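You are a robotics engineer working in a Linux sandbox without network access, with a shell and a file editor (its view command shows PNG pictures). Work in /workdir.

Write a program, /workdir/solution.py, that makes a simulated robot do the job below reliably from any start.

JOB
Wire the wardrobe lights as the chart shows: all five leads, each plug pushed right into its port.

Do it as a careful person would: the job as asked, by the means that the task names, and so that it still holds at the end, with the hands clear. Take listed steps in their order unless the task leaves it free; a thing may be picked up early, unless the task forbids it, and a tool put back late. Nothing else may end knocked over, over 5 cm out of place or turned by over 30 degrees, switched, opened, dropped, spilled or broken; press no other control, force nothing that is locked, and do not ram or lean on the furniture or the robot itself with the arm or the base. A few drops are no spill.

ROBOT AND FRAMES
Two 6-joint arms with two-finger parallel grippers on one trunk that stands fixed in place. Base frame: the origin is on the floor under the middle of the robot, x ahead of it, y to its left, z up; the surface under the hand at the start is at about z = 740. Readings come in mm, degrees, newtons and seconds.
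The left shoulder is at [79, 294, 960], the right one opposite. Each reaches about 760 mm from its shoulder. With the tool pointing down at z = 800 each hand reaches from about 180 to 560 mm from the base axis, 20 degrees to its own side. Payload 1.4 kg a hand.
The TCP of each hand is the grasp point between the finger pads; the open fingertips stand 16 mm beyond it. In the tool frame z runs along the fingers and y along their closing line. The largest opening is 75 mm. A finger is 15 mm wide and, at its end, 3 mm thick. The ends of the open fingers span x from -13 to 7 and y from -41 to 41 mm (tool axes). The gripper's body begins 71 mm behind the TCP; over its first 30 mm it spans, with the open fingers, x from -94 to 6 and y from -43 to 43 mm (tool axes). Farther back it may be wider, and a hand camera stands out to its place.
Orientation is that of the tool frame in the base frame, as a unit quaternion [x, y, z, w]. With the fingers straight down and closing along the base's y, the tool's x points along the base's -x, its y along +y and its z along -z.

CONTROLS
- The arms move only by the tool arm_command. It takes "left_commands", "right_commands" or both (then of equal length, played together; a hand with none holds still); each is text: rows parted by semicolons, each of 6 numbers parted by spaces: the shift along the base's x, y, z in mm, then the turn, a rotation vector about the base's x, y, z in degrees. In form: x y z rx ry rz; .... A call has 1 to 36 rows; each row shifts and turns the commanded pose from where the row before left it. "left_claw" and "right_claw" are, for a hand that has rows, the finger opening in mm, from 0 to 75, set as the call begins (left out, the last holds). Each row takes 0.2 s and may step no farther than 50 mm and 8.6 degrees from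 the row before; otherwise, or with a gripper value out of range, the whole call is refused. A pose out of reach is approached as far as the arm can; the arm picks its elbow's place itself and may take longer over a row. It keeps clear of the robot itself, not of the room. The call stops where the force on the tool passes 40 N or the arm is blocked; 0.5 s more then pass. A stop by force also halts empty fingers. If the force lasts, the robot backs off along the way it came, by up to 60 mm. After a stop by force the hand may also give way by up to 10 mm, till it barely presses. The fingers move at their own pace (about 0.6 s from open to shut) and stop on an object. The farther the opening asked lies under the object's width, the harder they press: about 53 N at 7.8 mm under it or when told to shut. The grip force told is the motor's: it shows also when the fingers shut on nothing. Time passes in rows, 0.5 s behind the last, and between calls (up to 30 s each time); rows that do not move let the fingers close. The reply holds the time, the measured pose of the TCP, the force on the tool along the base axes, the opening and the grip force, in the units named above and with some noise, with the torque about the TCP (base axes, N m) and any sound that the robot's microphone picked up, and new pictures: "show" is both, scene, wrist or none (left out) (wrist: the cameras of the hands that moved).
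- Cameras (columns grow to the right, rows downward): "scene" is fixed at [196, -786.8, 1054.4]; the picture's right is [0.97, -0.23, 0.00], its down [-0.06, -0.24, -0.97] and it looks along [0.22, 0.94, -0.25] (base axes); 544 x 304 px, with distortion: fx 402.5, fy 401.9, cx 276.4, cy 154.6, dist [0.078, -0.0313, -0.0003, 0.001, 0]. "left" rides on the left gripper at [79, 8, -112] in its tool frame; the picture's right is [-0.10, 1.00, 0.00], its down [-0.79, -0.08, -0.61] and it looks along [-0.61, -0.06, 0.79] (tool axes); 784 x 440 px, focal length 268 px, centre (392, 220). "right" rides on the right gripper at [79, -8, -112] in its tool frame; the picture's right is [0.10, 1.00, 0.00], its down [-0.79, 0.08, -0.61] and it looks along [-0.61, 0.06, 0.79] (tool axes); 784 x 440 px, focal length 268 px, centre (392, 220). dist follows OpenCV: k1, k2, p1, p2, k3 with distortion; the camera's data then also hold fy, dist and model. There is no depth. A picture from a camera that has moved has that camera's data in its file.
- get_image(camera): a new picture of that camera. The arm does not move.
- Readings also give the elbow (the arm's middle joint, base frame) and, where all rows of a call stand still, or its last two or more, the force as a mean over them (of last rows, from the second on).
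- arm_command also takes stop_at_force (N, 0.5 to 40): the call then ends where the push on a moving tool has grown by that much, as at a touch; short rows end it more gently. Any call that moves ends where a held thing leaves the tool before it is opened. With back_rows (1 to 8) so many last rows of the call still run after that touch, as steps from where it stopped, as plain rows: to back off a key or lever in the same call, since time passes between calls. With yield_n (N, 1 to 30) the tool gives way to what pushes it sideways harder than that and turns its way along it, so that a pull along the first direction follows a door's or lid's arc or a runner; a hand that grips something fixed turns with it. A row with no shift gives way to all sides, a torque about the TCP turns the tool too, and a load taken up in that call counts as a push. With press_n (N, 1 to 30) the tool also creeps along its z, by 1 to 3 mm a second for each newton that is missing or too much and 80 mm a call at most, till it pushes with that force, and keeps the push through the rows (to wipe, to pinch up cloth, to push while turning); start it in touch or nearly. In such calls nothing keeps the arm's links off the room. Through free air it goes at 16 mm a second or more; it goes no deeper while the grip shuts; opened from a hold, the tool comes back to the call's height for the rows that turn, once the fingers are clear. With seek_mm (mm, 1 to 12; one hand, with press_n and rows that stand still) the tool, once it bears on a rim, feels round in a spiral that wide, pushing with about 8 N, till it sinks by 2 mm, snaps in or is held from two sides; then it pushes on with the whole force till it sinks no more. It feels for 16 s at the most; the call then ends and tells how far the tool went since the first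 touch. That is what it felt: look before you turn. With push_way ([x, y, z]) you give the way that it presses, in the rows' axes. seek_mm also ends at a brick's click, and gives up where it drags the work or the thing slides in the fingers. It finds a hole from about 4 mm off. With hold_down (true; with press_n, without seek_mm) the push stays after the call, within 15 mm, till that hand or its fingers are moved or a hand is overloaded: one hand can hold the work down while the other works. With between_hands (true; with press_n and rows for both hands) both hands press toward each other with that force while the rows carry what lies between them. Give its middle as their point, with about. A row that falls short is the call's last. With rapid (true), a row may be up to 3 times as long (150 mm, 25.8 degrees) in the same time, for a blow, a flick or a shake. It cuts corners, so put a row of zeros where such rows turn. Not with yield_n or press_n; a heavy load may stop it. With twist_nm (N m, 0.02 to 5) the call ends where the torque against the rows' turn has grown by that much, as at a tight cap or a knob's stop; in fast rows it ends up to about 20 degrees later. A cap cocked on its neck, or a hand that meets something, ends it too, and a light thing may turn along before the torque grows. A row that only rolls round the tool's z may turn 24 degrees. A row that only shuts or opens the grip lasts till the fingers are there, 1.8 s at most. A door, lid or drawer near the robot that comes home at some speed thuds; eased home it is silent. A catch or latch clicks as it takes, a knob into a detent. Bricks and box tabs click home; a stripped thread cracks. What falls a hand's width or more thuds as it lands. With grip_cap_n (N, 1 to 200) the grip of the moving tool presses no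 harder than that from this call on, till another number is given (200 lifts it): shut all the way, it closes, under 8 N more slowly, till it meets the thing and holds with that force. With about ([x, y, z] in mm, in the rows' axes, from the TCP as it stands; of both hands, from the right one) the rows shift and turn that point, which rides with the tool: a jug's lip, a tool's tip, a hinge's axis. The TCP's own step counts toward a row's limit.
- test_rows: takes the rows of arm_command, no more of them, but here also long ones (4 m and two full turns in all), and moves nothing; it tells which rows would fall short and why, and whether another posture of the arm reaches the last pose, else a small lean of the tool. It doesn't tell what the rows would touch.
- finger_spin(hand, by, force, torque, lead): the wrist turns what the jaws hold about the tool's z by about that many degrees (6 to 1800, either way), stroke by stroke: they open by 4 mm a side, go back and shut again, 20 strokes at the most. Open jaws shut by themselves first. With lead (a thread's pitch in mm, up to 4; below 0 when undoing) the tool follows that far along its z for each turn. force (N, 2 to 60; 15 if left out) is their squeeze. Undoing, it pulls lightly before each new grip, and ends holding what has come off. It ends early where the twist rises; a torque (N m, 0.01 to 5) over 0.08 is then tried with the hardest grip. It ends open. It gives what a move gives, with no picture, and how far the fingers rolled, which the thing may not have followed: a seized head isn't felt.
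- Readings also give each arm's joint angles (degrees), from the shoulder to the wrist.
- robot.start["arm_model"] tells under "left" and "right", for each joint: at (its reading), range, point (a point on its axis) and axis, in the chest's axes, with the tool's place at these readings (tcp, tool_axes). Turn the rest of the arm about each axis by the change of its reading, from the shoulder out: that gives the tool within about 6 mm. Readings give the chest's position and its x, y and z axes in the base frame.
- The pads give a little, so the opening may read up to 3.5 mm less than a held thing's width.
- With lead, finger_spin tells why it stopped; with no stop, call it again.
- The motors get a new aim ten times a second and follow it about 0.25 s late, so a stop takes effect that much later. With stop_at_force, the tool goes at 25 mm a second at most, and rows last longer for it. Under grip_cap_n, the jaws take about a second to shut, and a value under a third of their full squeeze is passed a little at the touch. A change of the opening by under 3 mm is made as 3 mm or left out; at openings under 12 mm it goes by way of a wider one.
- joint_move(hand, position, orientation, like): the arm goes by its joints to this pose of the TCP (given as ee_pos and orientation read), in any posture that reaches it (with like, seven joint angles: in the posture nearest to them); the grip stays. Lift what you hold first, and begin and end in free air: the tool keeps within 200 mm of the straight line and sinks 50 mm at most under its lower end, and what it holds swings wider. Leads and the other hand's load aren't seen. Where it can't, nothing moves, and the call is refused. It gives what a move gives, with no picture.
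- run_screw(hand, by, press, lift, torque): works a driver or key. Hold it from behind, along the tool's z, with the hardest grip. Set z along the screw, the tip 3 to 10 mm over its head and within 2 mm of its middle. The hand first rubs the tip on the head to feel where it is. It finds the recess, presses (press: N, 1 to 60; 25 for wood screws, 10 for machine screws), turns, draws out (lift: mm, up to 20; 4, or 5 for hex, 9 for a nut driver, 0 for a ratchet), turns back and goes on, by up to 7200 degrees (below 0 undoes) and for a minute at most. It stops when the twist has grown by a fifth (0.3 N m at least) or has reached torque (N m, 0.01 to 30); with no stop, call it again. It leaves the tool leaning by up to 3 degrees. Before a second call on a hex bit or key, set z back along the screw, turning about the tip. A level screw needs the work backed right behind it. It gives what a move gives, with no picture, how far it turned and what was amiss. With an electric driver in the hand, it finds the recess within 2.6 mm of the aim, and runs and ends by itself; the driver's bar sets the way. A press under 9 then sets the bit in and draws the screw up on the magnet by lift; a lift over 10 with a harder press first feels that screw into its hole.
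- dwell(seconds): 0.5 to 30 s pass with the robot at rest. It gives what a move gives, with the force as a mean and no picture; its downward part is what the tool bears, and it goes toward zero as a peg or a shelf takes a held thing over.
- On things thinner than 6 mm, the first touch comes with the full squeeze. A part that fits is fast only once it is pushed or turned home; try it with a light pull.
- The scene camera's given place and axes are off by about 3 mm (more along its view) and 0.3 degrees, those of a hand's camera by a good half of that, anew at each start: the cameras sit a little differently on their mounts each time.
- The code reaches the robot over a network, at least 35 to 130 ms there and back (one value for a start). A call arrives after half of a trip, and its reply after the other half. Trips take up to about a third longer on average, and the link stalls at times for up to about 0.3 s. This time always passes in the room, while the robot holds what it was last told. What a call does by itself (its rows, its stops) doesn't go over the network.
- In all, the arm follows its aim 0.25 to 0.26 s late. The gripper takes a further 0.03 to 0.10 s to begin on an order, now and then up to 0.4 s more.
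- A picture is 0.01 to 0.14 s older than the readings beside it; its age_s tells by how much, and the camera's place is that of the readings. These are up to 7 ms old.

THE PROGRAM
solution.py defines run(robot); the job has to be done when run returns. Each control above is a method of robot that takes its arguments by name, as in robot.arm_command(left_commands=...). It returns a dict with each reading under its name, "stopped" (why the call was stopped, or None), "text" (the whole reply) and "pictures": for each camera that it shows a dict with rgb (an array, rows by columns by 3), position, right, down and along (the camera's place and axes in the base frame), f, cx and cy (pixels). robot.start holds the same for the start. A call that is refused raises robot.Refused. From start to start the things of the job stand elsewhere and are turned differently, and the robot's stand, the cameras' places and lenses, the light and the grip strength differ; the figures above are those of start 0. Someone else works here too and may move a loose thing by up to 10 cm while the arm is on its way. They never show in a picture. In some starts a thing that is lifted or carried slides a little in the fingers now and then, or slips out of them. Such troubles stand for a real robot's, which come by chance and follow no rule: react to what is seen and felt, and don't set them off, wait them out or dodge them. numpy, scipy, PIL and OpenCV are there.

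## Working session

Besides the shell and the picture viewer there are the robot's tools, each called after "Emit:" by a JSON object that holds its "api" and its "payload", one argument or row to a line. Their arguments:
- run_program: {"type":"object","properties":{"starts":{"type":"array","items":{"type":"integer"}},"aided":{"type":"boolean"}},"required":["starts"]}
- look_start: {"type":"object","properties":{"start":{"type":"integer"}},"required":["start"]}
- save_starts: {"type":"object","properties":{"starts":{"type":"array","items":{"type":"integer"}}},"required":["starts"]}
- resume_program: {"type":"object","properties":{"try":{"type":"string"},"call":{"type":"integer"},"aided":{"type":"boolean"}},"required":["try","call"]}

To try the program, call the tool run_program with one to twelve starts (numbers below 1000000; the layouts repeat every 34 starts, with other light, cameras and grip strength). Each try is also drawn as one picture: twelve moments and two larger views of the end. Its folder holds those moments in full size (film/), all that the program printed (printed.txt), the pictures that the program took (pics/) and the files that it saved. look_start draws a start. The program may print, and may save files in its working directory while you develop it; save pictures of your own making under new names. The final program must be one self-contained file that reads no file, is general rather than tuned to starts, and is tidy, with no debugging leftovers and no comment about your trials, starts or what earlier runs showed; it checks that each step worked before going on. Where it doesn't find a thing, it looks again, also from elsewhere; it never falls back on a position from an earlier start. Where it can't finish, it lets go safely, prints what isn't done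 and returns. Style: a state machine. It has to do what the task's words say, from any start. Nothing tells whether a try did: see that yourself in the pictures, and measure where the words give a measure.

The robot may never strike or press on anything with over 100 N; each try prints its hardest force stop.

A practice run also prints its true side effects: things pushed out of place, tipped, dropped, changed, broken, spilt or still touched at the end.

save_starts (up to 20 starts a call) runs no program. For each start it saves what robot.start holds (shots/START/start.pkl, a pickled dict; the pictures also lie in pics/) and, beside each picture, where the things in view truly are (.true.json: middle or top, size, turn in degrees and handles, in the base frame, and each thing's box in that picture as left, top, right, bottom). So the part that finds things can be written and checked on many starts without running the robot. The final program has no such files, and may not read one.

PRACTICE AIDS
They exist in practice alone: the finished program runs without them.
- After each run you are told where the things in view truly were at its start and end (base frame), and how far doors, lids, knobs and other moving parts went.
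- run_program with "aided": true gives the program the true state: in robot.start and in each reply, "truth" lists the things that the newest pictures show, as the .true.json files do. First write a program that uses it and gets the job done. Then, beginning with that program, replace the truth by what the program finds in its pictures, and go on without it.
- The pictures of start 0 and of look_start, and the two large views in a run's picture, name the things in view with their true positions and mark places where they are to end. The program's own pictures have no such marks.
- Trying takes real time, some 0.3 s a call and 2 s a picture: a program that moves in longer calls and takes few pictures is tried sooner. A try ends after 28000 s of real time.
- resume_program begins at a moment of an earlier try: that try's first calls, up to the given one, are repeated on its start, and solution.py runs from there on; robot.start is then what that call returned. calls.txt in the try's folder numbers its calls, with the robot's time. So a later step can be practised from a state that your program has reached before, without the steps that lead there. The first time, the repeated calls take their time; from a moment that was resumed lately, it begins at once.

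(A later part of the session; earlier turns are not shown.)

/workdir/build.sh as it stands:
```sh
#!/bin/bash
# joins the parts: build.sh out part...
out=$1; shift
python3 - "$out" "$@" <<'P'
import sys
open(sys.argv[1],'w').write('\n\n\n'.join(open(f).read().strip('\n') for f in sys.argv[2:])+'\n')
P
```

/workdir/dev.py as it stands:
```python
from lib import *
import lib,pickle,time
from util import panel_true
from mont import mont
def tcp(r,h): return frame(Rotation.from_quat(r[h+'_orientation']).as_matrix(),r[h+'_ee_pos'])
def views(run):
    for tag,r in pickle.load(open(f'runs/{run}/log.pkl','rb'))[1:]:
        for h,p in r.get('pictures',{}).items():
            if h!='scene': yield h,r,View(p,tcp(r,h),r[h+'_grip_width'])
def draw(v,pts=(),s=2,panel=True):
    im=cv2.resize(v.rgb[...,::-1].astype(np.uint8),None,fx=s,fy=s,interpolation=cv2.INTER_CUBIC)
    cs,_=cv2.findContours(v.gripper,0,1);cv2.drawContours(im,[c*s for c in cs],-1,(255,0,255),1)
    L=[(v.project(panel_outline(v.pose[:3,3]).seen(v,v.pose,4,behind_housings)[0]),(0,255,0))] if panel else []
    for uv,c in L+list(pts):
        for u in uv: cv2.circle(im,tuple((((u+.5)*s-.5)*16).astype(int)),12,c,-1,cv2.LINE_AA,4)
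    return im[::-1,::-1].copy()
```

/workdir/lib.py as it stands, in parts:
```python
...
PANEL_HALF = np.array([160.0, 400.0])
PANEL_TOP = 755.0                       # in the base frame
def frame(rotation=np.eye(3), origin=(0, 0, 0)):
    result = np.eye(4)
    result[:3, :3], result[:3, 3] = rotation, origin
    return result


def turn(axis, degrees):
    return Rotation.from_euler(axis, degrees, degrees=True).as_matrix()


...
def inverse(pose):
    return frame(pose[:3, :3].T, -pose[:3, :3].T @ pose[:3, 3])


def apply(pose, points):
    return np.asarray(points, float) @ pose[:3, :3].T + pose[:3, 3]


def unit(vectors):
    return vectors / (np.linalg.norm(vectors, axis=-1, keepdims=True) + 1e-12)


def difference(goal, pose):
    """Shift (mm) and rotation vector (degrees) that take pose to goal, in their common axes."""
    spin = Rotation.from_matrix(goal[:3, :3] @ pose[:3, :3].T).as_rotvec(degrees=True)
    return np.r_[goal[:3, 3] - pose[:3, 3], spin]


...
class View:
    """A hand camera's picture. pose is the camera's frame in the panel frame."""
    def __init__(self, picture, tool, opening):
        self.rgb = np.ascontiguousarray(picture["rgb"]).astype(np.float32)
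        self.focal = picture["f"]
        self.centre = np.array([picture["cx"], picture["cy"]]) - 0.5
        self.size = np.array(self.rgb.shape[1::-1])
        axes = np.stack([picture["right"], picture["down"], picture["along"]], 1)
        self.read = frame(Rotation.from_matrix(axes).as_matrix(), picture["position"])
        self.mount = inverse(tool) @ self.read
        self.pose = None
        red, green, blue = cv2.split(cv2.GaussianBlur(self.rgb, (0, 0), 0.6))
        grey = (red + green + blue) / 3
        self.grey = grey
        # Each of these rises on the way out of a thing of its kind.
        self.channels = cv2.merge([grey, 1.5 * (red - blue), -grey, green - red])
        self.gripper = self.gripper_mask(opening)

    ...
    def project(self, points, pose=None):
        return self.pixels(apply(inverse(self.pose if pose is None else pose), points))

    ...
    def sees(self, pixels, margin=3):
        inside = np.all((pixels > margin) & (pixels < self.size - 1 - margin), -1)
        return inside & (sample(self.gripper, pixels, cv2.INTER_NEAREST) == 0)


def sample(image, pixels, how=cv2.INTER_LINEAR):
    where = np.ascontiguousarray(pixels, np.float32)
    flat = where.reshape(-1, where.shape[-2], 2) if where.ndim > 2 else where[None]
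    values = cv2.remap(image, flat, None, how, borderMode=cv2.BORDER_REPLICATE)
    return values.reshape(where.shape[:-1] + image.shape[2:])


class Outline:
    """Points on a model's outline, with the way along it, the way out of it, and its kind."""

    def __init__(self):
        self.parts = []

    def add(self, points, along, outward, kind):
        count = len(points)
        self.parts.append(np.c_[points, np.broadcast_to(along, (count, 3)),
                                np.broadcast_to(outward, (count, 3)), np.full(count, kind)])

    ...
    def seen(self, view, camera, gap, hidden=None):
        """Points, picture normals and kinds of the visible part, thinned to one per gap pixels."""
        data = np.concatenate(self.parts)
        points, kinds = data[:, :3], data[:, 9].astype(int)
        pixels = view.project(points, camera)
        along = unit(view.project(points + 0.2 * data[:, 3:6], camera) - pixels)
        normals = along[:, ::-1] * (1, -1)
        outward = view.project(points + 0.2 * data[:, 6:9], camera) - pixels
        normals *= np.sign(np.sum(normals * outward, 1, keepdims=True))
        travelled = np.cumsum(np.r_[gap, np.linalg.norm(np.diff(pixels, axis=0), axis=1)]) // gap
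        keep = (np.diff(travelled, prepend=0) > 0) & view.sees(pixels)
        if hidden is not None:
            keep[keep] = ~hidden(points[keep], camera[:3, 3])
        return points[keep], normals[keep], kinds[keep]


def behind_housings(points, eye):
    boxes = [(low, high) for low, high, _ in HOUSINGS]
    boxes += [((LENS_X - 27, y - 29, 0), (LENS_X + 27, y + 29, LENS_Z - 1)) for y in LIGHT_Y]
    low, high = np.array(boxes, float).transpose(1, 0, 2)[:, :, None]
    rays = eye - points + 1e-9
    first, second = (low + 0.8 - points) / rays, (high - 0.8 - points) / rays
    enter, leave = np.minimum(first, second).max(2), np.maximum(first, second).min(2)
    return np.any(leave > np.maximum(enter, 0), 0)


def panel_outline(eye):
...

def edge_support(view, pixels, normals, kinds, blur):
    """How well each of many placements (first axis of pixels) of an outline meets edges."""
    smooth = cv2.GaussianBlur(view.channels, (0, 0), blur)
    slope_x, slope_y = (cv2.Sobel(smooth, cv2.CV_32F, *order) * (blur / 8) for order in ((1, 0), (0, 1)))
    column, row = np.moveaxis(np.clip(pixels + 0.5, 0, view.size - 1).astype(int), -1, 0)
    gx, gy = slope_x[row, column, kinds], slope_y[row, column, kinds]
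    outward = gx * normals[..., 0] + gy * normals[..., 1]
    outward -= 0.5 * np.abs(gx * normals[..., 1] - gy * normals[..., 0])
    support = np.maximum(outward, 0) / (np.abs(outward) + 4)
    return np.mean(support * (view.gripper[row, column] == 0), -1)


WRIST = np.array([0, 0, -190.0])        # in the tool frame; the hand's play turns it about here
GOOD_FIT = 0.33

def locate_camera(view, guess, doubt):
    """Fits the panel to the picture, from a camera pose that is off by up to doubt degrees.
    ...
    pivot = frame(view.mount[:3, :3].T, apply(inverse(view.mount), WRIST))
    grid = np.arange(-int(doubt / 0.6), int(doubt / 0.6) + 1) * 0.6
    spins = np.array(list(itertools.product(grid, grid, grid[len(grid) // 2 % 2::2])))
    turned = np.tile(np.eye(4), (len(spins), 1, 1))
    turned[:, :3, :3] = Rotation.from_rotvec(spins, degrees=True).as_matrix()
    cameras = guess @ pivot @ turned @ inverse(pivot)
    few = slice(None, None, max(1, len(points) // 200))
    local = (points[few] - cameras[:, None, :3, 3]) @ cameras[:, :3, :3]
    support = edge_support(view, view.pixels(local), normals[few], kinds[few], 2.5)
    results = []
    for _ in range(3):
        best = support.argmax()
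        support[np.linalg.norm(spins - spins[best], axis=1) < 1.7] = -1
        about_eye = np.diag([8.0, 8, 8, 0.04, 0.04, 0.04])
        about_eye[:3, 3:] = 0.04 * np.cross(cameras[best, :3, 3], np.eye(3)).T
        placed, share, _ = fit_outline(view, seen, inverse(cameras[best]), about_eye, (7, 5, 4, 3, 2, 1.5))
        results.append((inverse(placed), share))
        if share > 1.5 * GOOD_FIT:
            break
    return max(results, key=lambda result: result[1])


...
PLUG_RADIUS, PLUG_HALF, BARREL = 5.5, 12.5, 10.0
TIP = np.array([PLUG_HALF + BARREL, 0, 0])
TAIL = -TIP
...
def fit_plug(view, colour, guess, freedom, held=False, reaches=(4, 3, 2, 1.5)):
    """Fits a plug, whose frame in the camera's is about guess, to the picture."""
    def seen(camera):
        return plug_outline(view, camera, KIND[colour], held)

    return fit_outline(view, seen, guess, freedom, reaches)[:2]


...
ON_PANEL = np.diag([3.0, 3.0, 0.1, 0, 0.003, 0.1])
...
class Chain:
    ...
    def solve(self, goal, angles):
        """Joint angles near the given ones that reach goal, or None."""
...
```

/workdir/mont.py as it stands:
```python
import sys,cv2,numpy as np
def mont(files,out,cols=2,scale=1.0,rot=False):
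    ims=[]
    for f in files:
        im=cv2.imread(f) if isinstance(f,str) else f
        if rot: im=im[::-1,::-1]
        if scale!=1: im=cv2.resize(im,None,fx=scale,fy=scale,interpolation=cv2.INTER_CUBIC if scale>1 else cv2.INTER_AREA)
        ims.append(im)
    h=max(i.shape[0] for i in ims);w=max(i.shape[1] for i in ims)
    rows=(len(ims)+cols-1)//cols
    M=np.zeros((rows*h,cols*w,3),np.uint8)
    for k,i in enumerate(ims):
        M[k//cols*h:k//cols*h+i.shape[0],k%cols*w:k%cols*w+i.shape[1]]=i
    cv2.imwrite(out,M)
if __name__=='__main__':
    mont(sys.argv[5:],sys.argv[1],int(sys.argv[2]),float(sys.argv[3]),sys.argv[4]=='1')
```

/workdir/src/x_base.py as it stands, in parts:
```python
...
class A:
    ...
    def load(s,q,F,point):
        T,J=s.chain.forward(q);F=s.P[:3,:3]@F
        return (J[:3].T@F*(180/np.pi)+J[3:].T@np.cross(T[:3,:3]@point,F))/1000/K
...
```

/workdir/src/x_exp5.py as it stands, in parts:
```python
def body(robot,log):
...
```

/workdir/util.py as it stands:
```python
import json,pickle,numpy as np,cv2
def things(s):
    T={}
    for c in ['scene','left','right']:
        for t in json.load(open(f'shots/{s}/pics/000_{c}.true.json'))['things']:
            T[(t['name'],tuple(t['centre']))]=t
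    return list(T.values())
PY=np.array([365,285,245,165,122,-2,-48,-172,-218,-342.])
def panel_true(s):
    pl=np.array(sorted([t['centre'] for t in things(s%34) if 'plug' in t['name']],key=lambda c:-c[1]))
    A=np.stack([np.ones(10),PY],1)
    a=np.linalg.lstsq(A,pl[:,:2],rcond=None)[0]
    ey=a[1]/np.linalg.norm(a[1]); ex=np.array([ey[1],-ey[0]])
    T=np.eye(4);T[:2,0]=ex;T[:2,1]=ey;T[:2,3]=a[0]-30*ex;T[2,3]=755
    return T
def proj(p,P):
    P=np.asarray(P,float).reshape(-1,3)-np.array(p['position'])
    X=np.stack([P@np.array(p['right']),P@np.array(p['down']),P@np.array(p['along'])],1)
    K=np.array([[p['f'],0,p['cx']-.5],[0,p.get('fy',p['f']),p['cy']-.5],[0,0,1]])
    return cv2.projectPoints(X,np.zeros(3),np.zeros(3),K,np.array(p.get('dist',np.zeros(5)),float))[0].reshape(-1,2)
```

View /workdir/runs/009_start0/film.png

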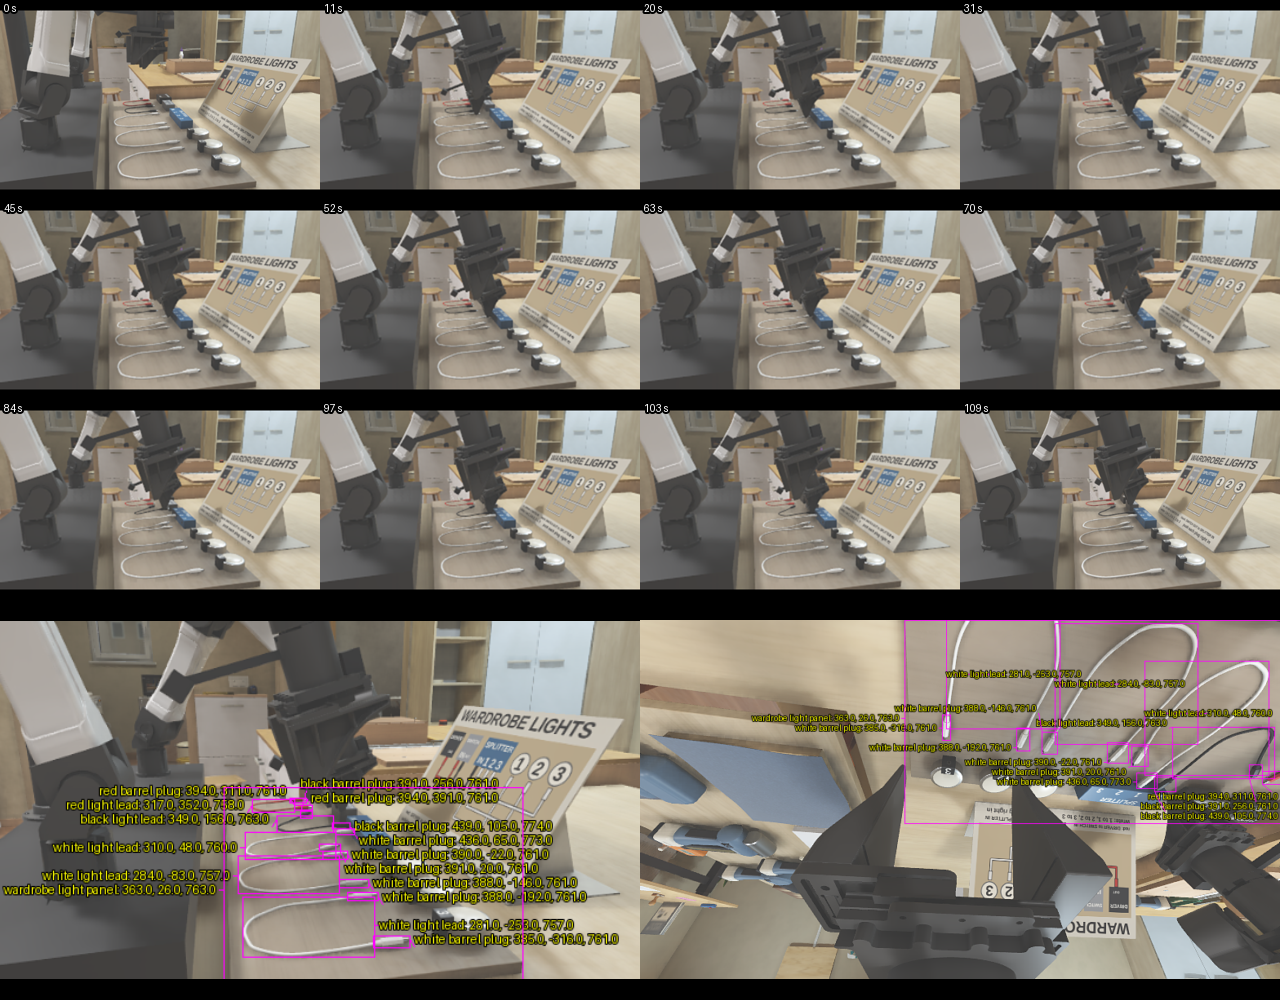

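```bash
cd /workdir && python3 - <<'E'
s=open('src/20_vision.py').read()
s=s.replace("self.channels = cv2.merge([grey, 1.5 * (red - blue), -grey, green - red])","self.channels = cv2.merge([np.maximum(red, blue), 1.5 * (red - blue), -grey, green - red])")
s+='''

def search_panel(view):
    """Looks for the panel all over the bench. Returns what locate_camera does."""
    grid = np.array(list(itertools.product(np.arange(220, 600, 9.0), np.arange(-320, 240, 9.0))))
    data = np.concatenate(panel_outline(np.array([-100, 0, 300])).parts)
    data = data[np.r_[:len(data) - 190:8, len(data) - 190:len(data):4]]
    edges = edge_slopes(view, 4.0)
    cameras, supports = [], []
    for yaw in np.arange(-18, 19, 3.0):
        panels = np.tile(frame(turn("z", yaw), (0, 0, PANEL_TOP)), (len(grid), 1, 1))
        panels[:, :2, 3] = grid
        placed = np.linalg.inv(panels) @ view.read
        normals = picture_normals(view, data, placed[len(grid) // 2])
        local = (data[:, :3] - placed[:, None, :3, 3]) @ placed[:, :3, :3]
        supports.append(edge_support(view, edges, view.pixels(local), normals, data[:, 9].astype(int)))
        cameras.append(placed)
    cameras, supports = np.concatenate(cameras), np.concatenate(supports)
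    results = []
    for _ in range(6):
        best = cameras[supports.argmax()]
        supports[np.linalg.norm(cameras[:, :3, 3] - best[:3, 3], axis=1) < 35] = -1
        results.append(locate_camera(view, locate_camera(view, best, 3.0)[0], 1.2))
        if results[-1][1] > SURE_FIT:
            break
    return max(results, key=lambda result: result[1])
'''
s=s.replace('''        along = unit(view.project(points + 0.2 * data[:, 3:6], camera) - pixels)
        normals = along[:, ::-1] * (1, -1)
        outward = view.project(points + 0.2 * data[:, 6:9], camera) - pixels
        normals *= np.sign(np.sum(normals * outward, 1, keepdims=True))
''','''        normals = picture_normals(view, data, camera)
''')
s=s.replace('''class Outline:''','''def picture_normals(view, data, camera):
    """The way out of an outline at each of its points, as the camera sees it."""
    pixels = view.project(data[:, :3], camera)
    along = unit(view.project(data[:, :3] + 0.2 * data[:, 3:6], camera) - pixels)
    outward = view.project(data[:, :3] + 0.2 * data[:, 6:9], camera) - pixels
    normals = along[:, ::-1] * (1, -1)
    return normals * np.sign(np.sum(normals * outward, 1, keepdims=True))


class Outline:''')
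a=s.index('def edge_support');b=s.index('WRIST =')
s=s[:a]+'''def edge_slopes(view, blur):
    """The channels' slopes to the right and downward; none on the gripper or at the rim."""
    smooth = cv2.GaussianBlur(view.channels, (0, 0), blur)
    usable = np.pad(view.gripper[1:-1, 1:-1] == 0, 1)[..., None]
    return [cv2.Sobel(smooth, cv2.CV_32F, *order) * (blur / 8) * usable for order in ((1, 0), (0, 1))]


def edge_support(view, slopes, pixels, normals, kinds):
    """How well each of many placements (first axis of pixels) of an outline meets edges."""
    column, row = np.moveaxis(np.clip(pixels + 0.5, 0, view.size - 1).astype(int), -1, 0)
    right, down = (slope[row, column, kinds] for slope in slopes)
    outward = right * normals[:, 0] + down * normals[:, 1]
    outward -= 0.5 * np.abs(right * normals[:, 1] - down * normals[:, 0])
    return np.mean(np.maximum(outward, 0) / (np.abs(outward) + 4), -1)


'''+s[b:]
s=s.replace("support = edge_support(view, view.pixels(local), normals[few], kinds[few], 2.5)","support = edge_support(view, edge_slopes(view, 2.5), view.pixels(local), normals[few], kinds[few])")
s=s.replace("GOOD_FIT = 0.33","GOOD_FIT, SURE_FIT = 0.38, 0.5").replace("share > 1.5 * GOOD_FIT","share > SURE_FIT")
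open('src/20_vision.py','w').write(s)
E
./build.sh lib.py src/10_geom.py src/20_vision.py src/25_plug.py src/30_chain.py
cat > t10.py <<'E'
from dev import *
np.set_printoptions(suppress=True,linewidth=200,precision=1)
out={}
for s in range(34):
    r=pickle.load(open(f'shots/{s}/start.pkl','rb'));P=panel_true(s);line=f'{s:2d}'
    for h in('left','right'):
        v=View(r['pictures'][h],tcp(r,h),75);t=time.time();pose,sh=search_panel(v);t=time.time()-t
        d=difference(P@pose,v.read);out[s,h]=pose,sh
        line+=f'  {sh:.2f} {t:.1f}s d {np.linalg.norm(d[:3]):5.1f} {np.linalg.norm(d[3:]):4.1f}'
    print(line,flush=True)
pickle.dump(out,open('startposes.pkl','wb'))
E
python3 t10.py
```

```text
 0  0.72 0.9s d   2.0  1.7  0.68 0.8s d  16.8  4.2
 1  0.75 0.8s d  10.2  1.9  0.66 0.9s d   7.0  2.6
 2  0.73 0.8s d   4.6  0.5  0.64 0.8s d   9.1  4.8
 3  0.74 0.9s d   9.8  3.1  0.71 0.8s d   6.7  2.6
 4  0.69 0.8s d   4.6  1.5  0.51 1.1s d  21.4  3.4
 5  0.72 0.8s d   9.0  3.9  0.64 0.8s d   3.7  1.8
 6  0.78 0.8s d   7.4  2.7  0.70 0.8s d   2.8  3.0
 7  0.76 0.8s d   1.9  1.3  0.79 0.8s d   5.2  2.7
 8  0.59 0.8s d  12.2  3.4  0.73 0.8s d   7.3  1.2
 9  0.56 0.8s d  28.8  2.6  0.70 0.8s d  16.3  8.0
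10  0.65 0.8s d  10.5  2.1  0.72 0.8s d   3.9  1.2
11  0.61 1.4s d  23.4  2.3  0.57 0.9s d   9.4  2.2
12  0.74 0.8s d   3.2  2.3  0.64 0.8s d   8.4  4.5
13  0.76 1.9s d  12.6  2.7  0.64 0.9s d   7.2  4.0
14  0.75 1.5s d  15.9  2.2  0.81 0.8s d   3.7  1.1
15  0.78 1.0s d   5.3  3.4  0.75 1.0s d   6.3  2.4
16  0.57 0.8s d  13.0  2.8  0.71 1.0s d  11.7  3.5
17  0.77 0.8s d   3.4  4.6  0.70 1.5s d  13.1  2.5
18  0.65 0.8s d   4.0  3.8  0.72 0.8s d  16.7  3.8
19  0.69 0.8s d   5.1  4.8  0.66 0.8s d   9.8  2.9
20  0.69 0.8s d   6.2  2.6  0.75 0.8s d   3.3  2.7
21  0.72 0.8s d  12.7  3.7  0.70 0.8s d   9.4  2.0
22  0.69 1.8s d  21.5  1.3  0.61 0.9s d   9.3  5.4
23  0.72 1.0s d   7.9  2.2  0.72 0.8s d   4.7  2.4
24  0.76 1.3s d  18.9  5.8  0.61 0.8s d   8.6  3.3
25  0.64 0.7s d   8.9  2.1  0.71 0.8s d   1.7  1.6
26  0.74 0.8s d  13.5  7.6  0.63 0.8s d  11.7  3.7
27  0.71 0.8s d   8.3  3.5  0.54 0.8s d   5.3  2.8
28  0.57 0.8s d  31.2  4.1  0.72 0.8s d   3.3  1.2
29  0.76 0.8s d   2.7  2.6  0.70 0.8s d   3.6  2.5
30  0.73 0.8s d  10.6  3.3  0.72 0.8s d   6.8  3.1
31  0.75 0.8s d   5.5  2.4  0.67 0.8s d   4.6  0.9
32  0.74 0.8s d  11.4  3.3  0.64 0.8s d   2.8  2.8
33  0.73 0.8s d   5.8  1.8  0.65 0.8s d   7.6  3.0
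```

```bash
cd /workdir && cat > src/27_find.py <<'E'
# ----------------------------------------------------------------------------------------------
# Finding plugs and following cords
# ----------------------------------------------------------------------------------------------
def disc(diameter):
    return cv2.getStructuringElement(cv2.MORPH_ELLIPSE, (diameter, diameter))


class Plan:
    """A picture laid flat on the panel, one pixel to the millimetre."""
    HEIGHT = 4.0
    CORNER, SIZE = np.array([-250.0, -520.0]), (470, 1040)

    def __init__(self, view):
        self.view = view
        ground = np.stack(np.meshgrid(*map(np.arange, self.SIZE)), -1) + self.CORNER
        pixels = view.project(np.dstack([ground, np.full(ground.shape[:2], self.HEIGHT)]))
        self.visible = view.sees(pixels)
        red, green, blue = cv2.split(np.log(sample(view.rgb, pixels) + 10))
        tints = {"white": (green + blue) / 2, "black": -np.maximum(red, blue), "red": red - green}
        self.narrow = {}
        for colour, tint in tints.items():
            tint = cv2.GaussianBlur(tint, (0, 0), 0.8)
            self.narrow[colour] = cv2.morphologyEx(tint, cv2.MORPH_TOPHAT, disc(25)) * self.visible

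    def at(self, image, points):
        return sample(image, points - self.CORNER)

    def under(self, points):
        """Where points off the panel's top appear in the plan."""
        eye = self.view.pose[:3, 3]
        return (eye + (points - eye) * (self.HEIGHT - eye[2]) / (points[..., 2:] - eye[2]))[..., :2]

    def height_at(self, point):
        return PLUG_RADIUS - (0 if np.all(np.abs(point) < PANEL_HALF) else PANEL_THICKNESS)


def grid(*ranges):
    return np.array(list(itertools.product(*ranges)), float)


# Places on a plug's body, on its tail, and around it.
PLUG_PROBES = [grid(range(-10, 11, 4), (-3, 0, 3)), grid((-15, -19, -23, -27), (0,)),
               grid(range(-12, 13, 4), (9.5,)), grid(range(-12, 13, 4), (-9.5,)),
               np.r_[grid((17, 21), (-5.5, 5.5)), grid((27, 31), (0,)), grid((-19, -23), (-6.5, 6.5))]]
PLUG_SHARE = 0.4


def find_plugs(plan, colour, most=14):
    """Loose plugs of a colour as (merit, frame), the best first."""
    narrow, view = plan.narrow[colour], plan.view
    thick = cv2.GaussianBlur(cv2.morphologyEx(narrow, cv2.MORPH_OPEN, disc(7)), (0, 0), 4)
    rows, columns = np.nonzero((thick == cv2.dilate(thick, disc(13))) & (thick > 0.05))
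    headings = np.arange(-180, 180, 7.5)
    turns = np.array([turn("z", heading)[:2, :2] for heading in headings])
    shifts = grid(*[np.arange(-7.5, 8, 1.5)] * 2)
    candidates = []
    for index in np.argsort(-thick[rows, columns])[:60]:
        middles = plan.CORNER + (columns[index], rows[index]) + shifts
        body, tail, *around = [plan.at(narrow, middles[:, None, None] + probes @ turns.transpose(0, 2, 1))
                               for probes in PLUG_PROBES]
        likeness = (body.mean(2) - 0.5 * body.std(2) + 0.5 * np.minimum(tail.mean(2), body.mean(2))
                    - sum(part.mean(2) for part in around) * 0.6)
        place, heading = np.unravel_index(likeness.argmax(), likeness.shape)
        candidates.append((likeness.max(), middles[place], headings[heading]))
    found = []
    for likeness, middle, heading in sorted(candidates, key=lambda c: -c[0])[:most]:
        height, eye = plan.height_at(middle), view.pose[:3, 3]
        ray = np.r_[middle, plan.HEIGHT] - eye
        guess = frame(turn("z", heading), eye + ray * (height - eye[2]) / ray[2])
        fitted, share = fit_plug(view, colour, inverse(view.pose) @ guess, ON_PANEL)
        plug = view.pose @ fitted
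        if likeness > 0.05 and all(np.linalg.norm(plug[:3, 3] - other[:3, 3]) > 9 for _, other, _, _ in found):
            found.append((share * min(likeness, 0.4), plug, likeness, share))
    return sorted(found, key=lambda entry: -entry[0])
E
sed -i 's/^PANEL_TOP = 755.0 .*/PANEL_TOP, PANEL_THICKNESS = 755.0, 15.0  # the top is in the base frame/' src/10_geom.py
./build.sh lib.py src/10_geom.py src/20_vision.py src/25_plug.py src/27_find.py src/30_chain.py
cat > t11.py <<'E'
from dev import *
from util import PY
np.set_printoptions(suppress=True,linewidth=200,precision=2)
poses=pickle.load(open('startposes.pkl','rb'));cols=['red']*2+['black']*2+['white']*6
T={c:[] for c in cols};F={c:[] for c in cols};miss=[];tt=[]
for s in range(34):
    r=pickle.load(open(f'shots/{s}/start.pkl','rb'))
    for h in('left','right'):
        v=View(r['pictures'][h],tcp(r,h),75);v.pose=poses[s,h][0];t=time.time();p=Plan(v)
        for c in T:
            f=find_plugs(p,c);ys=[y for y,cc in zip(PY,cols) if cc==c];hit=set()
            for m,W,l,sh in f:
                d=[np.hypot(W[0,3]-31.5,W[1,3]-y) for y in ys];hd=np.degrees(np.arctan2(W[1,0],W[0,0]));dist=np.linalg.norm(W[:3,3]-v.pose[:3,3])
                if min(d)<10 and abs(hd)<20: T[c].append((m,l,sh,min(d),abs(hd),dist,s));hit.add(int(np.argmin(d)))
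                else: F[c].append((m,l,sh,W[0,3],W[1,3],hd,dist,s))
            for i,y in enumerate(ys):
                if i not in hit and v.sees(v.project(np.array([[0,y,5],[31,y,5],[62,y,5.]])),8).all(): miss.append((s,h,c,y,round(np.linalg.norm(v.pose[:3,3]-(31,y,0)))))
        tt.append(time.time()-t)
print('time',np.mean(tt),'miss',miss)
for c in T:
    a=np.array(T[c]);b=np.array(F[c]);near=a[a[:,5]<430]
    print(c,len(a),len(near),'true pct\n',np.percentile(near,[0,5,50,95,100],axis=0)[:,:6]);print('false\n',b[np.argsort(-b[:,0])[:8]])
E
python3 t11.py
```

```text
time 1.2279208442744087 miss [(5, 'right', 'red', np.float64(365.0), 656), (6, 'right', 'red', np.float64(365.0), 616), (8, 'right', 'red', np.float64(285.0), 814), (9, 'left', 'white', np.float64(-2.0), 702), (9, 'left', 'white', np.float64(-48.0), 740), (15, 'left', 'black', np.float64(165.0), 586), (18, 'left', 'white', np.float64(-342.0), 640), (24, 'right', 'red', np.float64(365.0), 602), (28, 'left', 'black', np.float64(165.0), 579), (28, 'left', 'white', np.float64(-172.0), 833)]
red 111 31 true pct
 [[  0.19   0.69   0.47   0.04   0.   344.47]
 [  0.2    0.74   0.5    0.05   0.02 349.92]
 [  0.3    0.87   0.75   0.47   0.51 387.58]
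 [  0.34   0.94   0.85   0.77   1.07 426.35]
 [  0.35   0.97   0.87   0.81   1.09 429.73]]
false
 [[   0.19    0.39    0.49    1.97  283.26   -1.42  450.89    7.  ]
 [   0.16    0.24    0.67   75.18  538.68  -89.93  532.78   19.  ]
 [   0.16    0.4     0.39  -54.71  354.65 -168.55  563.43    9.  ]
 [   0.15    0.35    0.44  -14.57  287.82    2.39  457.3     1.  ]
 [   0.15    0.43    0.39  -53.7   356.07 -168.93  601.97   15.  ]
 [   0.15    0.42    0.37  -52.84  353.98 -169.62  586.84   31.  ]
 [   0.15    0.35    0.43   -4.57  364.81    1.31  423.56   11.  ]
 [   0.14    0.38    0.38  -54.44  355.55 -168.7   613.78    0.  ]]
black 120 34 true pct
 [[  0.23   0.47   0.58   0.18   0.   335.12]
 [  0.33   0.51   0.83   0.2    0.01 337.95]
 [  0.35   0.67   0.87   0.66   0.27 362.16]
 [  0.36   0.85   0.9    1.2    0.69 402.09]
 [  0.36   0.89   0.9    6.91   1.27 425.49]]
false
 [[   0.35    0.62    0.89   25.46  176.86    0.54  565.83   28.  ]
 [   0.32    0.56    0.8   122.77 -138.83   90.69  438.3    28.  ]
 [   0.32    0.48    0.79  122.97 -140.3    91.2   439.57   15.  ]
 [   0.31    0.53    0.78  121.06 -139.34   91.59  425.41   18.  ]
 [   0.31    0.63    0.77  123.85 -141.43   92.22  550.9    29.  ]
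 [   0.31    0.63    0.77  121.99 -140.67   91.81  478.37    7.  ]
 [   0.3     0.6     0.75  120.67 -138.57   91.51  410.99   25.  ]
 [   0.3     0.47    0.74  121.97 -140.85   89.53  419.91   31.  ]]
white 331 150 true pct
 [[  0.23   0.43   0.57   0.17   0.   340.02]
 [  0.31   0.53   0.77   0.45   0.02 344.95]
 [  0.36   0.73   0.9    0.82   0.33 394.34]
 [  0.37   0.9    0.92   1.44   1.49 426.18]
 [  0.37   0.98   0.93   9.71   3.51 429.42]]
false
 [[   0.29    0.59    0.74  129.57  314.02   88.47  523.76   23.  ]
 [   0.28    0.4     0.71  143.31  -24.23  -95.62  460.58   20.  ]
 [   0.28    0.46    0.71  239.32    3.6   179.37  612.36    7.  ]
 [   0.28    0.41    0.7   146.15   -1.06  -95.26  490.26    6.  ]
 [   0.28    0.5     0.7   157.75   79.48  -44.61  654.71   16.  ]
 [   0.27    0.42    0.68  144.63 -340.51 -157.62  476.66   17.  ]
 [   0.27    0.77    0.68   47.5   463.99   -7.09  447.59   14.  ]
 [   0.27    0.47    0.68   37.12  -13.77    1.21  710.15    9.  ]]
```

```bash
cd /workdir && python3 - <<'E'
s=open('src/27_find.py').read()
a=s.index('def find_plugs')
s=s[:a]+'''def find_plugs(plan, colour):
    """Loose plugs of a colour as (merit, frame), the best first."""
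    narrow, view = plan.narrow[colour], plan.view
    eye = view.pose[:3, 3]
    thick = cv2.GaussianBlur(cv2.morphologyEx(narrow, cv2.MORPH_OPEN, disc(7)), (0, 0), 4)
    rows, columns = np.nonzero((thick == cv2.dilate(thick, disc(13))) & (thick > 0.05))
    blobs = (plan.CORNER + np.c_[columns, rows])[np.argsort(-thick[rows, columns])]
    blobs = blobs[~behind_housings(np.c_[blobs, np.full(len(blobs), plan.HEIGHT)], eye, 5.0)]
    headings = np.arange(-180, 180, 7.5)
    turns = np.array([turn("z", heading)[:2, :2].T for heading in headings])
    shifts = grid(*[np.arange(-7.5, 8, 1.5)] * 2)
    found = []
    for blob in blobs[:40]:
        body, tail, *around = [plan.at(narrow, (blob + shifts)[:, None, None] + probes @ turns)
                               for probes in PLUG_PROBES]
        likeness = body.mean(2) - 0.5 * body.std(2) + 0.5 * np.minimum(tail.mean(2), body.mean(2))
        likeness -= 0.6 * sum(part.mean(2) for part in around)
        if likeness.max() < 0.15:
            continue
        place, heading = np.unravel_index(likeness.argmax(), likeness.shape)
        on_panel = np.all(np.abs(blob) < PANEL_HALF)
        ray = np.r_[blob + shifts[place], plan.HEIGHT] - eye
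        height = PLUG_RADIUS - (0 if on_panel else PANEL_THICKNESS)
        guess = frame(turn("z", headings[heading]), eye + ray * (height - eye[2]) / ray[2])
        fitted, share = fit_plug(view, colour, inverse(view.pose) @ guess, ON_PANEL)
        merit = share * min(likeness.max() / 0.55, 1) * (1 if on_panel else 0.7)
        found.append((merit, view.pose @ fitted))
    return sorted((entry for entry in found if entry[0] > 0.3), key=lambda entry: -entry[0])


WHITE_CORD = 350.0      # from tail to tail
LOST = 12.0             # the cost of a pair of plugs between which no cord is seen


def follow_cord(plan, plugs, first):
    """The cost of the smoothest way along white cord from one plug's tail to each of the others."""
    stride, bends = 5.0, np.radians(np.arange(-30, 31, 5.0))
    cord = cv2.GaussianBlur(np.minimum(plan.narrow["white"] / 0.3, 1), (0, 0), 1.0)
    cord = np.where(plan.visible, cord, 0.6).astype(np.float32)
    tails, tips = (plan.under(np.array([apply(plug, end) for plug in plugs])) for end in (TAIL, TIP))
    inward = np.arctan2(*(tips - tails).T[::-1])
    place, way = tails[first][None], np.array([inward[first] + np.pi])
    bend, cost = np.zeros(1), np.zeros(1)
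    best = np.full(len(plugs), LOST)
    for length in np.arange(stride, WHITE_CORD + 70, stride):
        way = way[:, None] + bends
        place = place[:, None] + stride * np.stack([np.cos(way), np.sin(way)], -1)
        cost = (cost[:, None] + np.maximum(0.9 - plan.at(cord, place), 0)
                + 2.0 * bends ** 2 + 4.0 * (bends - bend[:, None]) ** 2)
        order = np.argsort(cost, axis=None)
        place, way, cost = place.reshape(-1, 2)[order], way.ravel()[order], cost.ravel()[order]
        cells = np.round(np.c_[place / 1.5, way / 0.12]) @ (1, 1e4, 1e8)
        keep = np.sort(np.unique(cells, return_index=True)[1])[:500]
        place, way, cost, bend = place[keep], way[keep], cost[keep], bends[order[keep] % len(bends)]
        miss = np.sum((place[:, None] - tails) ** 2, 2) / 16 + 8 * (1 - np.cos(way[:, None] - inward))
        best = np.minimum(best, (cost[:, None] + miss).min(0) + ((length - WHITE_CORD) / 25) ** 2)
        DEBUG.append((length, (cost[:, None] + miss).min(0), place[0]))
    return best
DEBUG=[]
'''
s=s.replace('''
    def height_at(self, point):
        return PLUG_RADIUS - (0 if np.all(np.abs(point) < PANEL_HALF) else PANEL_THICKNESS)
''','').replace("PLUG_SHARE = 0.4\n","")
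open('src/27_find.py','w').write(s)
s=open('src/20_vision.py').read()
s=s.replace("def behind_housings(points, eye):","def behind_housings(points, eye, margin=-0.8):").replace("(low + 0.8 - points) / rays, (high - 0.8 - points) / rays","(low - margin - points) / rays, (high + margin - points) / rays")
open('src/20_vision.py','w').write(s)
E
./build.sh lib.py src/10_geom.py src/20_vision.py src/25_plug.py src/27_find.py src/30_chain.py
cat > t12.py <<'E'
from dev import *
from util import PY
np.set_printoptions(suppress=True,linewidth=200,precision=1)
poses=pickle.load(open('startposes.pkl','rb'))
for s in range(34):
    r=pickle.load(open(f'shots/{s}/start.pkl','rb'))
    for h in('left','right'):
        v=View(r['pictures'][h],tcp(r,h),75);v.pose=poses[s,h][0]
        if not v.sees(v.project(np.array([[-130,-110,0],[30,-110,0.]]))).all():continue
        p=Plan(v);f=find_plugs(p,'white');print(s,h,np.array([m for m,_ in f]).round(2)*100)
        pl=sorted([W for m,W in f[:6]],key=lambda W:-W[1,3])
        for i in range(0,len(pl),2):
            lib.DEBUG.clear();t=time.time();c=follow_cord(p,pl,i);j=c.argmin()
            print('   ',round(pl[i][1,3]),c,min(lib.DEBUG[20:],key=lambda d:d[1][j])[0],round(time.time()-t,2))
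E
python3 t12.py | head -70
```

```text
0 right [91. 91. 82. 71. 52.]
    122 [12. 12. 12. 12. 12.] 105.0 0.09
    -172 [12.   2.3 12.  12.  12. ] 365.0 0.09
    -343 [12. 12. 12.  2. 12.] 350.0 0.09
1 right [86. 86. 85. 58.]
    122 [12. 12. 12. 12.] 415.0 0.09
    -173 [12.   1.6 12.  12. ] 365.0 0.09
2 left [92. 91. 89. 87. 63. 61.]
    123 [12. 12. 12. 12. 12. 12.] 105.0 0.09
    -48 [12.  12.  12.   1.9 12.  12. ] 365.0 0.09
    -220 [12. 12. 12. 12. 12. 12.] 105.0 0.09
3 left [90. 88. 87. 81. 77. 51. 33.]
    123 [12.   1.9 12.  12.  12.  12. ] 365.0 0.09
    -48 [12.  12.  12.   1.8 12.  12. ] 365.0 0.09
    -219 [12. 12. 12. 12. 12. 12.] 105.0 0.09
4 left [91. 89. 89. 89. 79. 60.]
    123 [12.  2. 12. 12. 12. 12.] 365.0 0.09
    -48 [12.  12.  12.   1.6 12.  12. ] 365.0 0.09
    -219 [12. 12. 12. 12. 12. 12.] 105.0 0.09
4 right [85. 42. 42. 37.]
    125 [12. 12. 12. 12.] 105.0 0.09
    -45 [12. 12. 12. 12.] 105.0 0.09
5 left [90. 89. 89. 80. 69. 50.]
    123 [12.  2. 12. 12. 12. 12.] 365.0 0.1
    -48 [12.  12.  12.   1.9 12.  12. ] 365.0 0.09
    -220 [12. 12. 12. 12. 12. 12.] 105.0 0.09
5 right [91. 90. 89. 78. 71. 69.]
    122 [12.   2.3 12.  12.  12.  12. ] 365.0 0.09
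    -48 [12. 12. 12.  2. 12. 12.] 365.0 0.1
    -218 [12.  12.  12.  12.  12.   4.4] 365.0 0.1
6 left [92. 91. 90. 87. 74. 55.]
    123 [12.   1.8 12.  12.  12.  12. ] 365.0 0.09
    -48 [12.  12.  12.   1.9 12.  12. ] 365.0 0.1
    -219 [12. 12. 12. 12. 12. 12.] 105.0 0.09
6 right [91. 91. 86. 84. 77. 32.]
    497 [12. 12. 12. 12. 12. 12.] 105.0 0.1
    -2 [12.   2.1 12.  12.  12.  12. ] 365.0 0.1
    -218 [12.  12.  12.  12.  12.   1.9] 365.0 0.09
7 left [92. 92. 91. 90. 89. 62. 61. 42. 34. 31.]
    256 [12. 12. 12. 12. 12. 12.] 105.0 0.09
    -2 [12.   2.1 12.  12.  12.  12. ] 365.0 0.09
    -173 [12.  12.  12.   1.9 12.  12. ] 365.0 0.09
7 right [93. 89. 83. 52. 33.]
    122 [12. 12. 12. 12. 12.] 415.0 0.09
    -48 [12.  12.  12.   1.9 12. ] 365.0 0.09
    -343 [12. 12. 12. 12. 12.] 360.0 0.09
8 right [93. 40. 35.]
    124 [12.   6.8 12. ] 370.0 0.09
    -342 [12. 12. 12.] 415.0 0.09
9 right [90. 88. 87. 85. 81. 80. 63.]
    -2 [12. 12. 12. 12. 12. 12.] 105.0 0.09
    -48 [12.  12.  12.   5.7 12.  12. ] 365.0 0.09
    -219 [12. 12. 12. 12. 12. 12.] 105.0 0.09
10 left [89. 89. 89. 88. 86. 82.]
    123 [12.   2.1 12.  12.  12.  12. ] 365.0 0.09
    -49 [12. 12. 12.  2. 12. 12.] 365.0 0.09
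    -220 [12.  12.  12.  12.  12.   3.2] 370.0 0.09
11 right [89. 89. 89. 87.]
    -2 [12. 12. 12. 12.] 410.0 0.09
    -344 [12. 12. 12. 12.] 410.0 0.09
12 left [92. 92. 90. 79. 66. 48. 32.]
    123 [12.   2.4 12.  12.  12.  12. ] 365.0 0.09
    -48 [12.  12.  12.   1.9 12.  12. ] 365.0 0.09
    -219 [12. 12. 12. 12. 12. 12.] 105.0 0.09
12 right [88. 88. 88. 82. 51.]
    122 [12.   2.3 12.  12.  12. ] 365.0 0.09
    -172 [12. 12. 12. 12. 12.] 415.0 0.09
    -342 [12.  12.  12.   1.9 12. ] 365.0 0.09
13 right [87. 85. 77. 68. 42.]
    167 [12. 12. 12. 12. 12.] 105.0 0.09
```

```bash
cd /workdir && python3 - <<'E'
from dev import *
ys=[(round(panel_true(s)[1,3]),round(panel_true(s)[0,3]),s) for s in range(34)]
ys.sort();print(ys)
ims=[]
for y,x,s in ys[-4:]+[ys[20],ys[10]]:
    a=cv2.imread(f'shots/{s}/pics/000_left.png')[::-1,::-1];b=cv2.imread(f'shots/{s}/pics/000_scene.png');b=cv2.resize(b,(787,440))
    im=np.hstack([a,b]).copy();cv2.putText(im,f'{s} y{y}',(5,20),0,.7,(0,255,0),2);ims.append(im)
mont(ims,'v/a.png',1,0.75)
E
```

```text
[(-171, 461, 14), (-165, 446, 15), (-136, 347, 5), (-126, 463, 11), (-121, 381, 9), (-113, 349, 24), (-105, 440, 8), (-73, 391, 25), (-63, 395, 6), (-59, 385, 3), (-50, 445, 28), (-45, 360, 30), (-37, 437, 22), (-34, 431, 16), (-32, 349, 2), (-30, 382, 13), (-23, 336, 32), (-23, 360, 20), (-18, 367, 4), (-13, 442, 21), (-10, 441, 1), (5, 399, 31), (7, 349, 27), (10, 455, 29), (12, 347, 10), (12, 387, 12), (21, 348, 33), (25, 347, 0), (27, 346, 26), (38, 395, 7), (41, 408, 18), (60, 398, 17), (63, 354, 19), (74, 440, 23)]
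```

View /workdir/v/a.png

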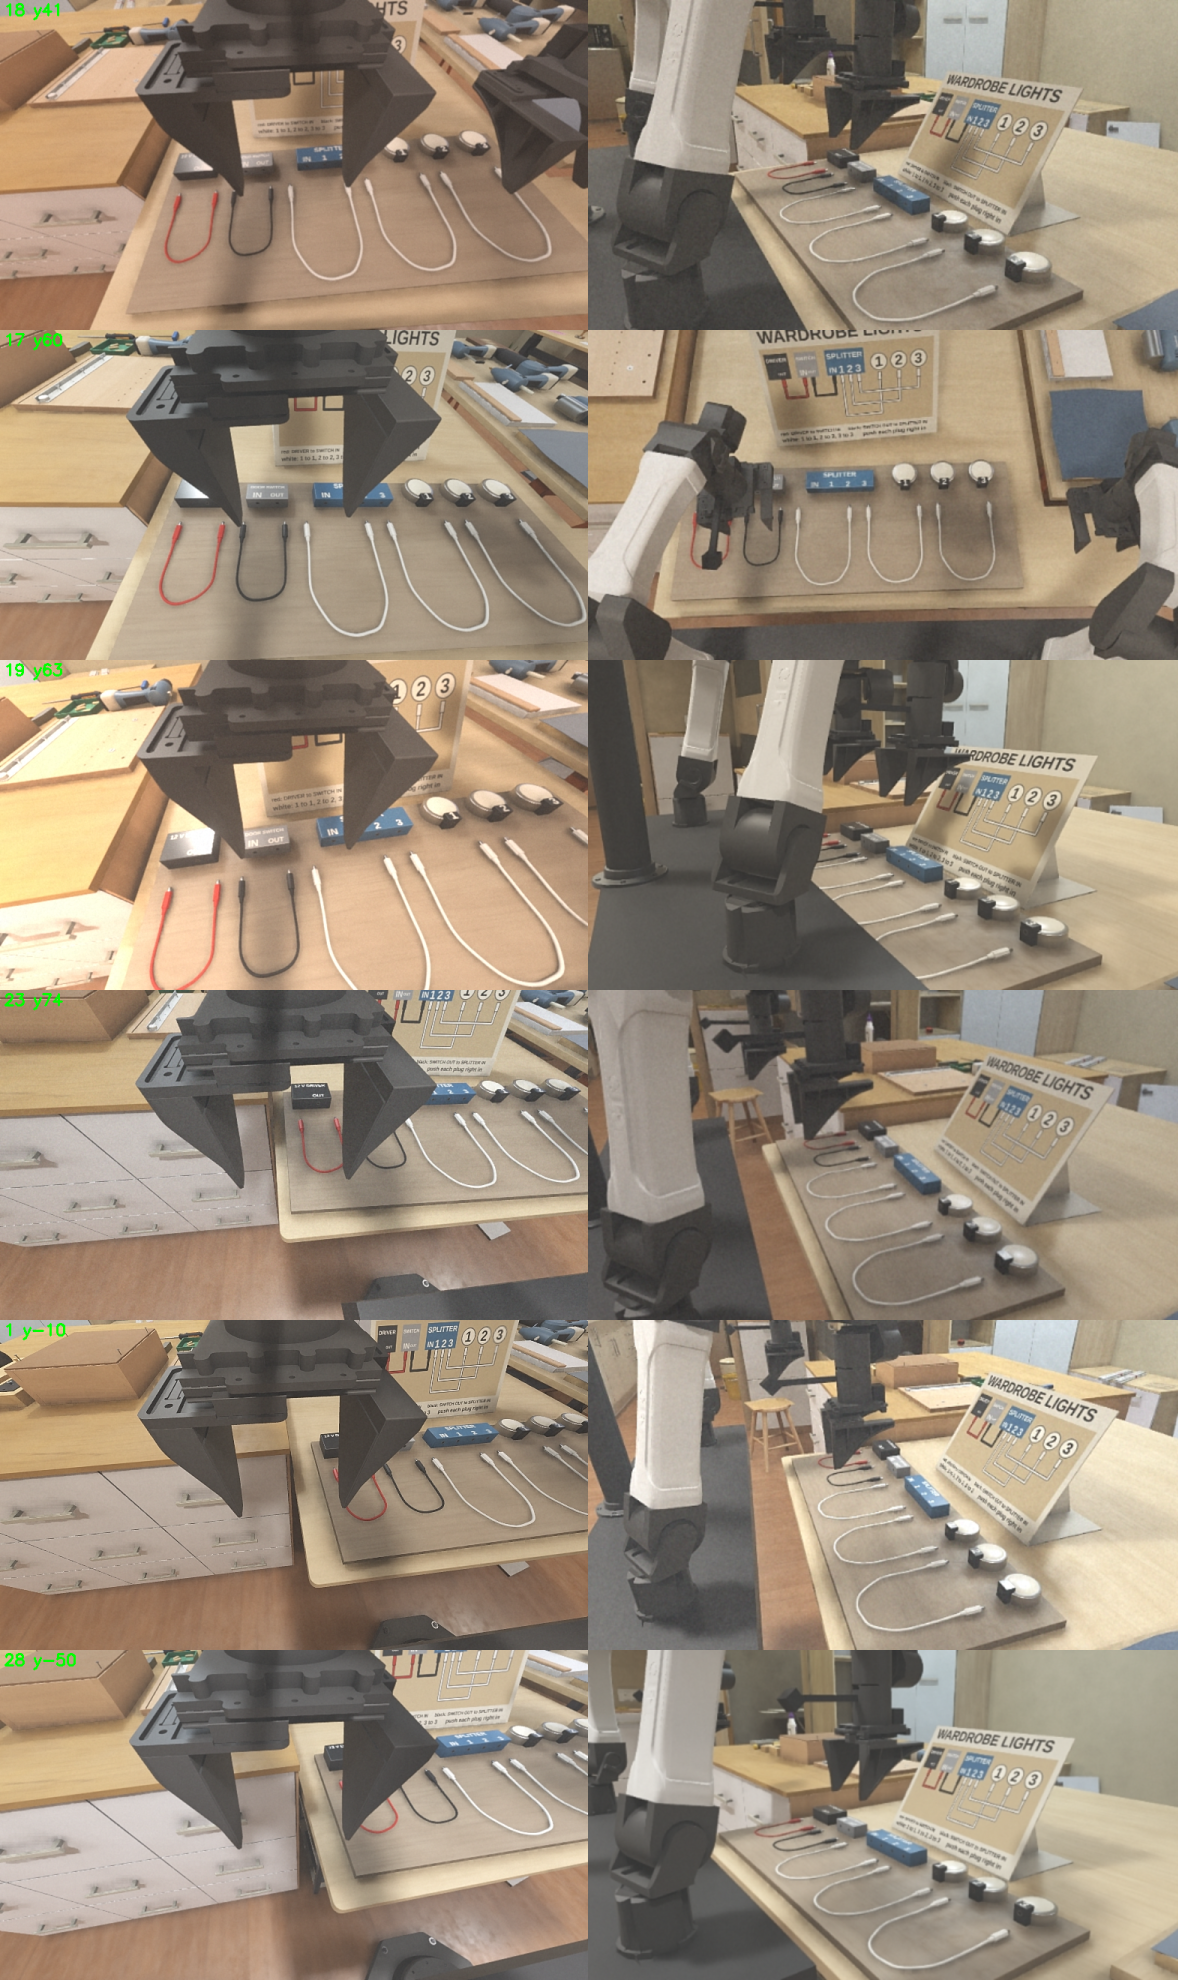

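```bash
cd /workdir && python3 - <<'E'
from dev import *
poses=pickle.load(open('startposes.pkl','rb'))
obs={18:(196,256),17:(213,241),19:(153,287),23:(360,136),1:(381,168),28:(399,156)}
A=np.zeros((3,3));b=np.zeros(3);rays=[]
for s,(u,v) in obs.items():
    C=poses[s,'left'][0];d=unit(C[:3,:3]@np.array([(783-u-391.5)/267.9,(439-v-219.5)/267.9,1]));M=np.eye(3)-np.outer(d,d);A+=M;b+=M@C[:3,3];rays.append((C[:3,3],d,M))
X=np.linalg.solve(A,b);print(X.round(),[np.linalg.norm(M@(X-o)).round() for o,d,M in rays])
for o,d,M in rays: print((o+d*(X[2]-o[2])/d[2]).round())
E
```

```text
[ 88. 447.  19.] [np.float64(29.0), np.float64(37.0), np.float64(11.0), np.float64(31.0), np.float64(31.0), np.float64(24.0)]
[ 54. 429.  19.]
[ 69. 403.  19.]
[ 82. 457.  19.]
[132. 431.  19.]
[126. 464.  19.]
[ 90. 471.  19.]
```

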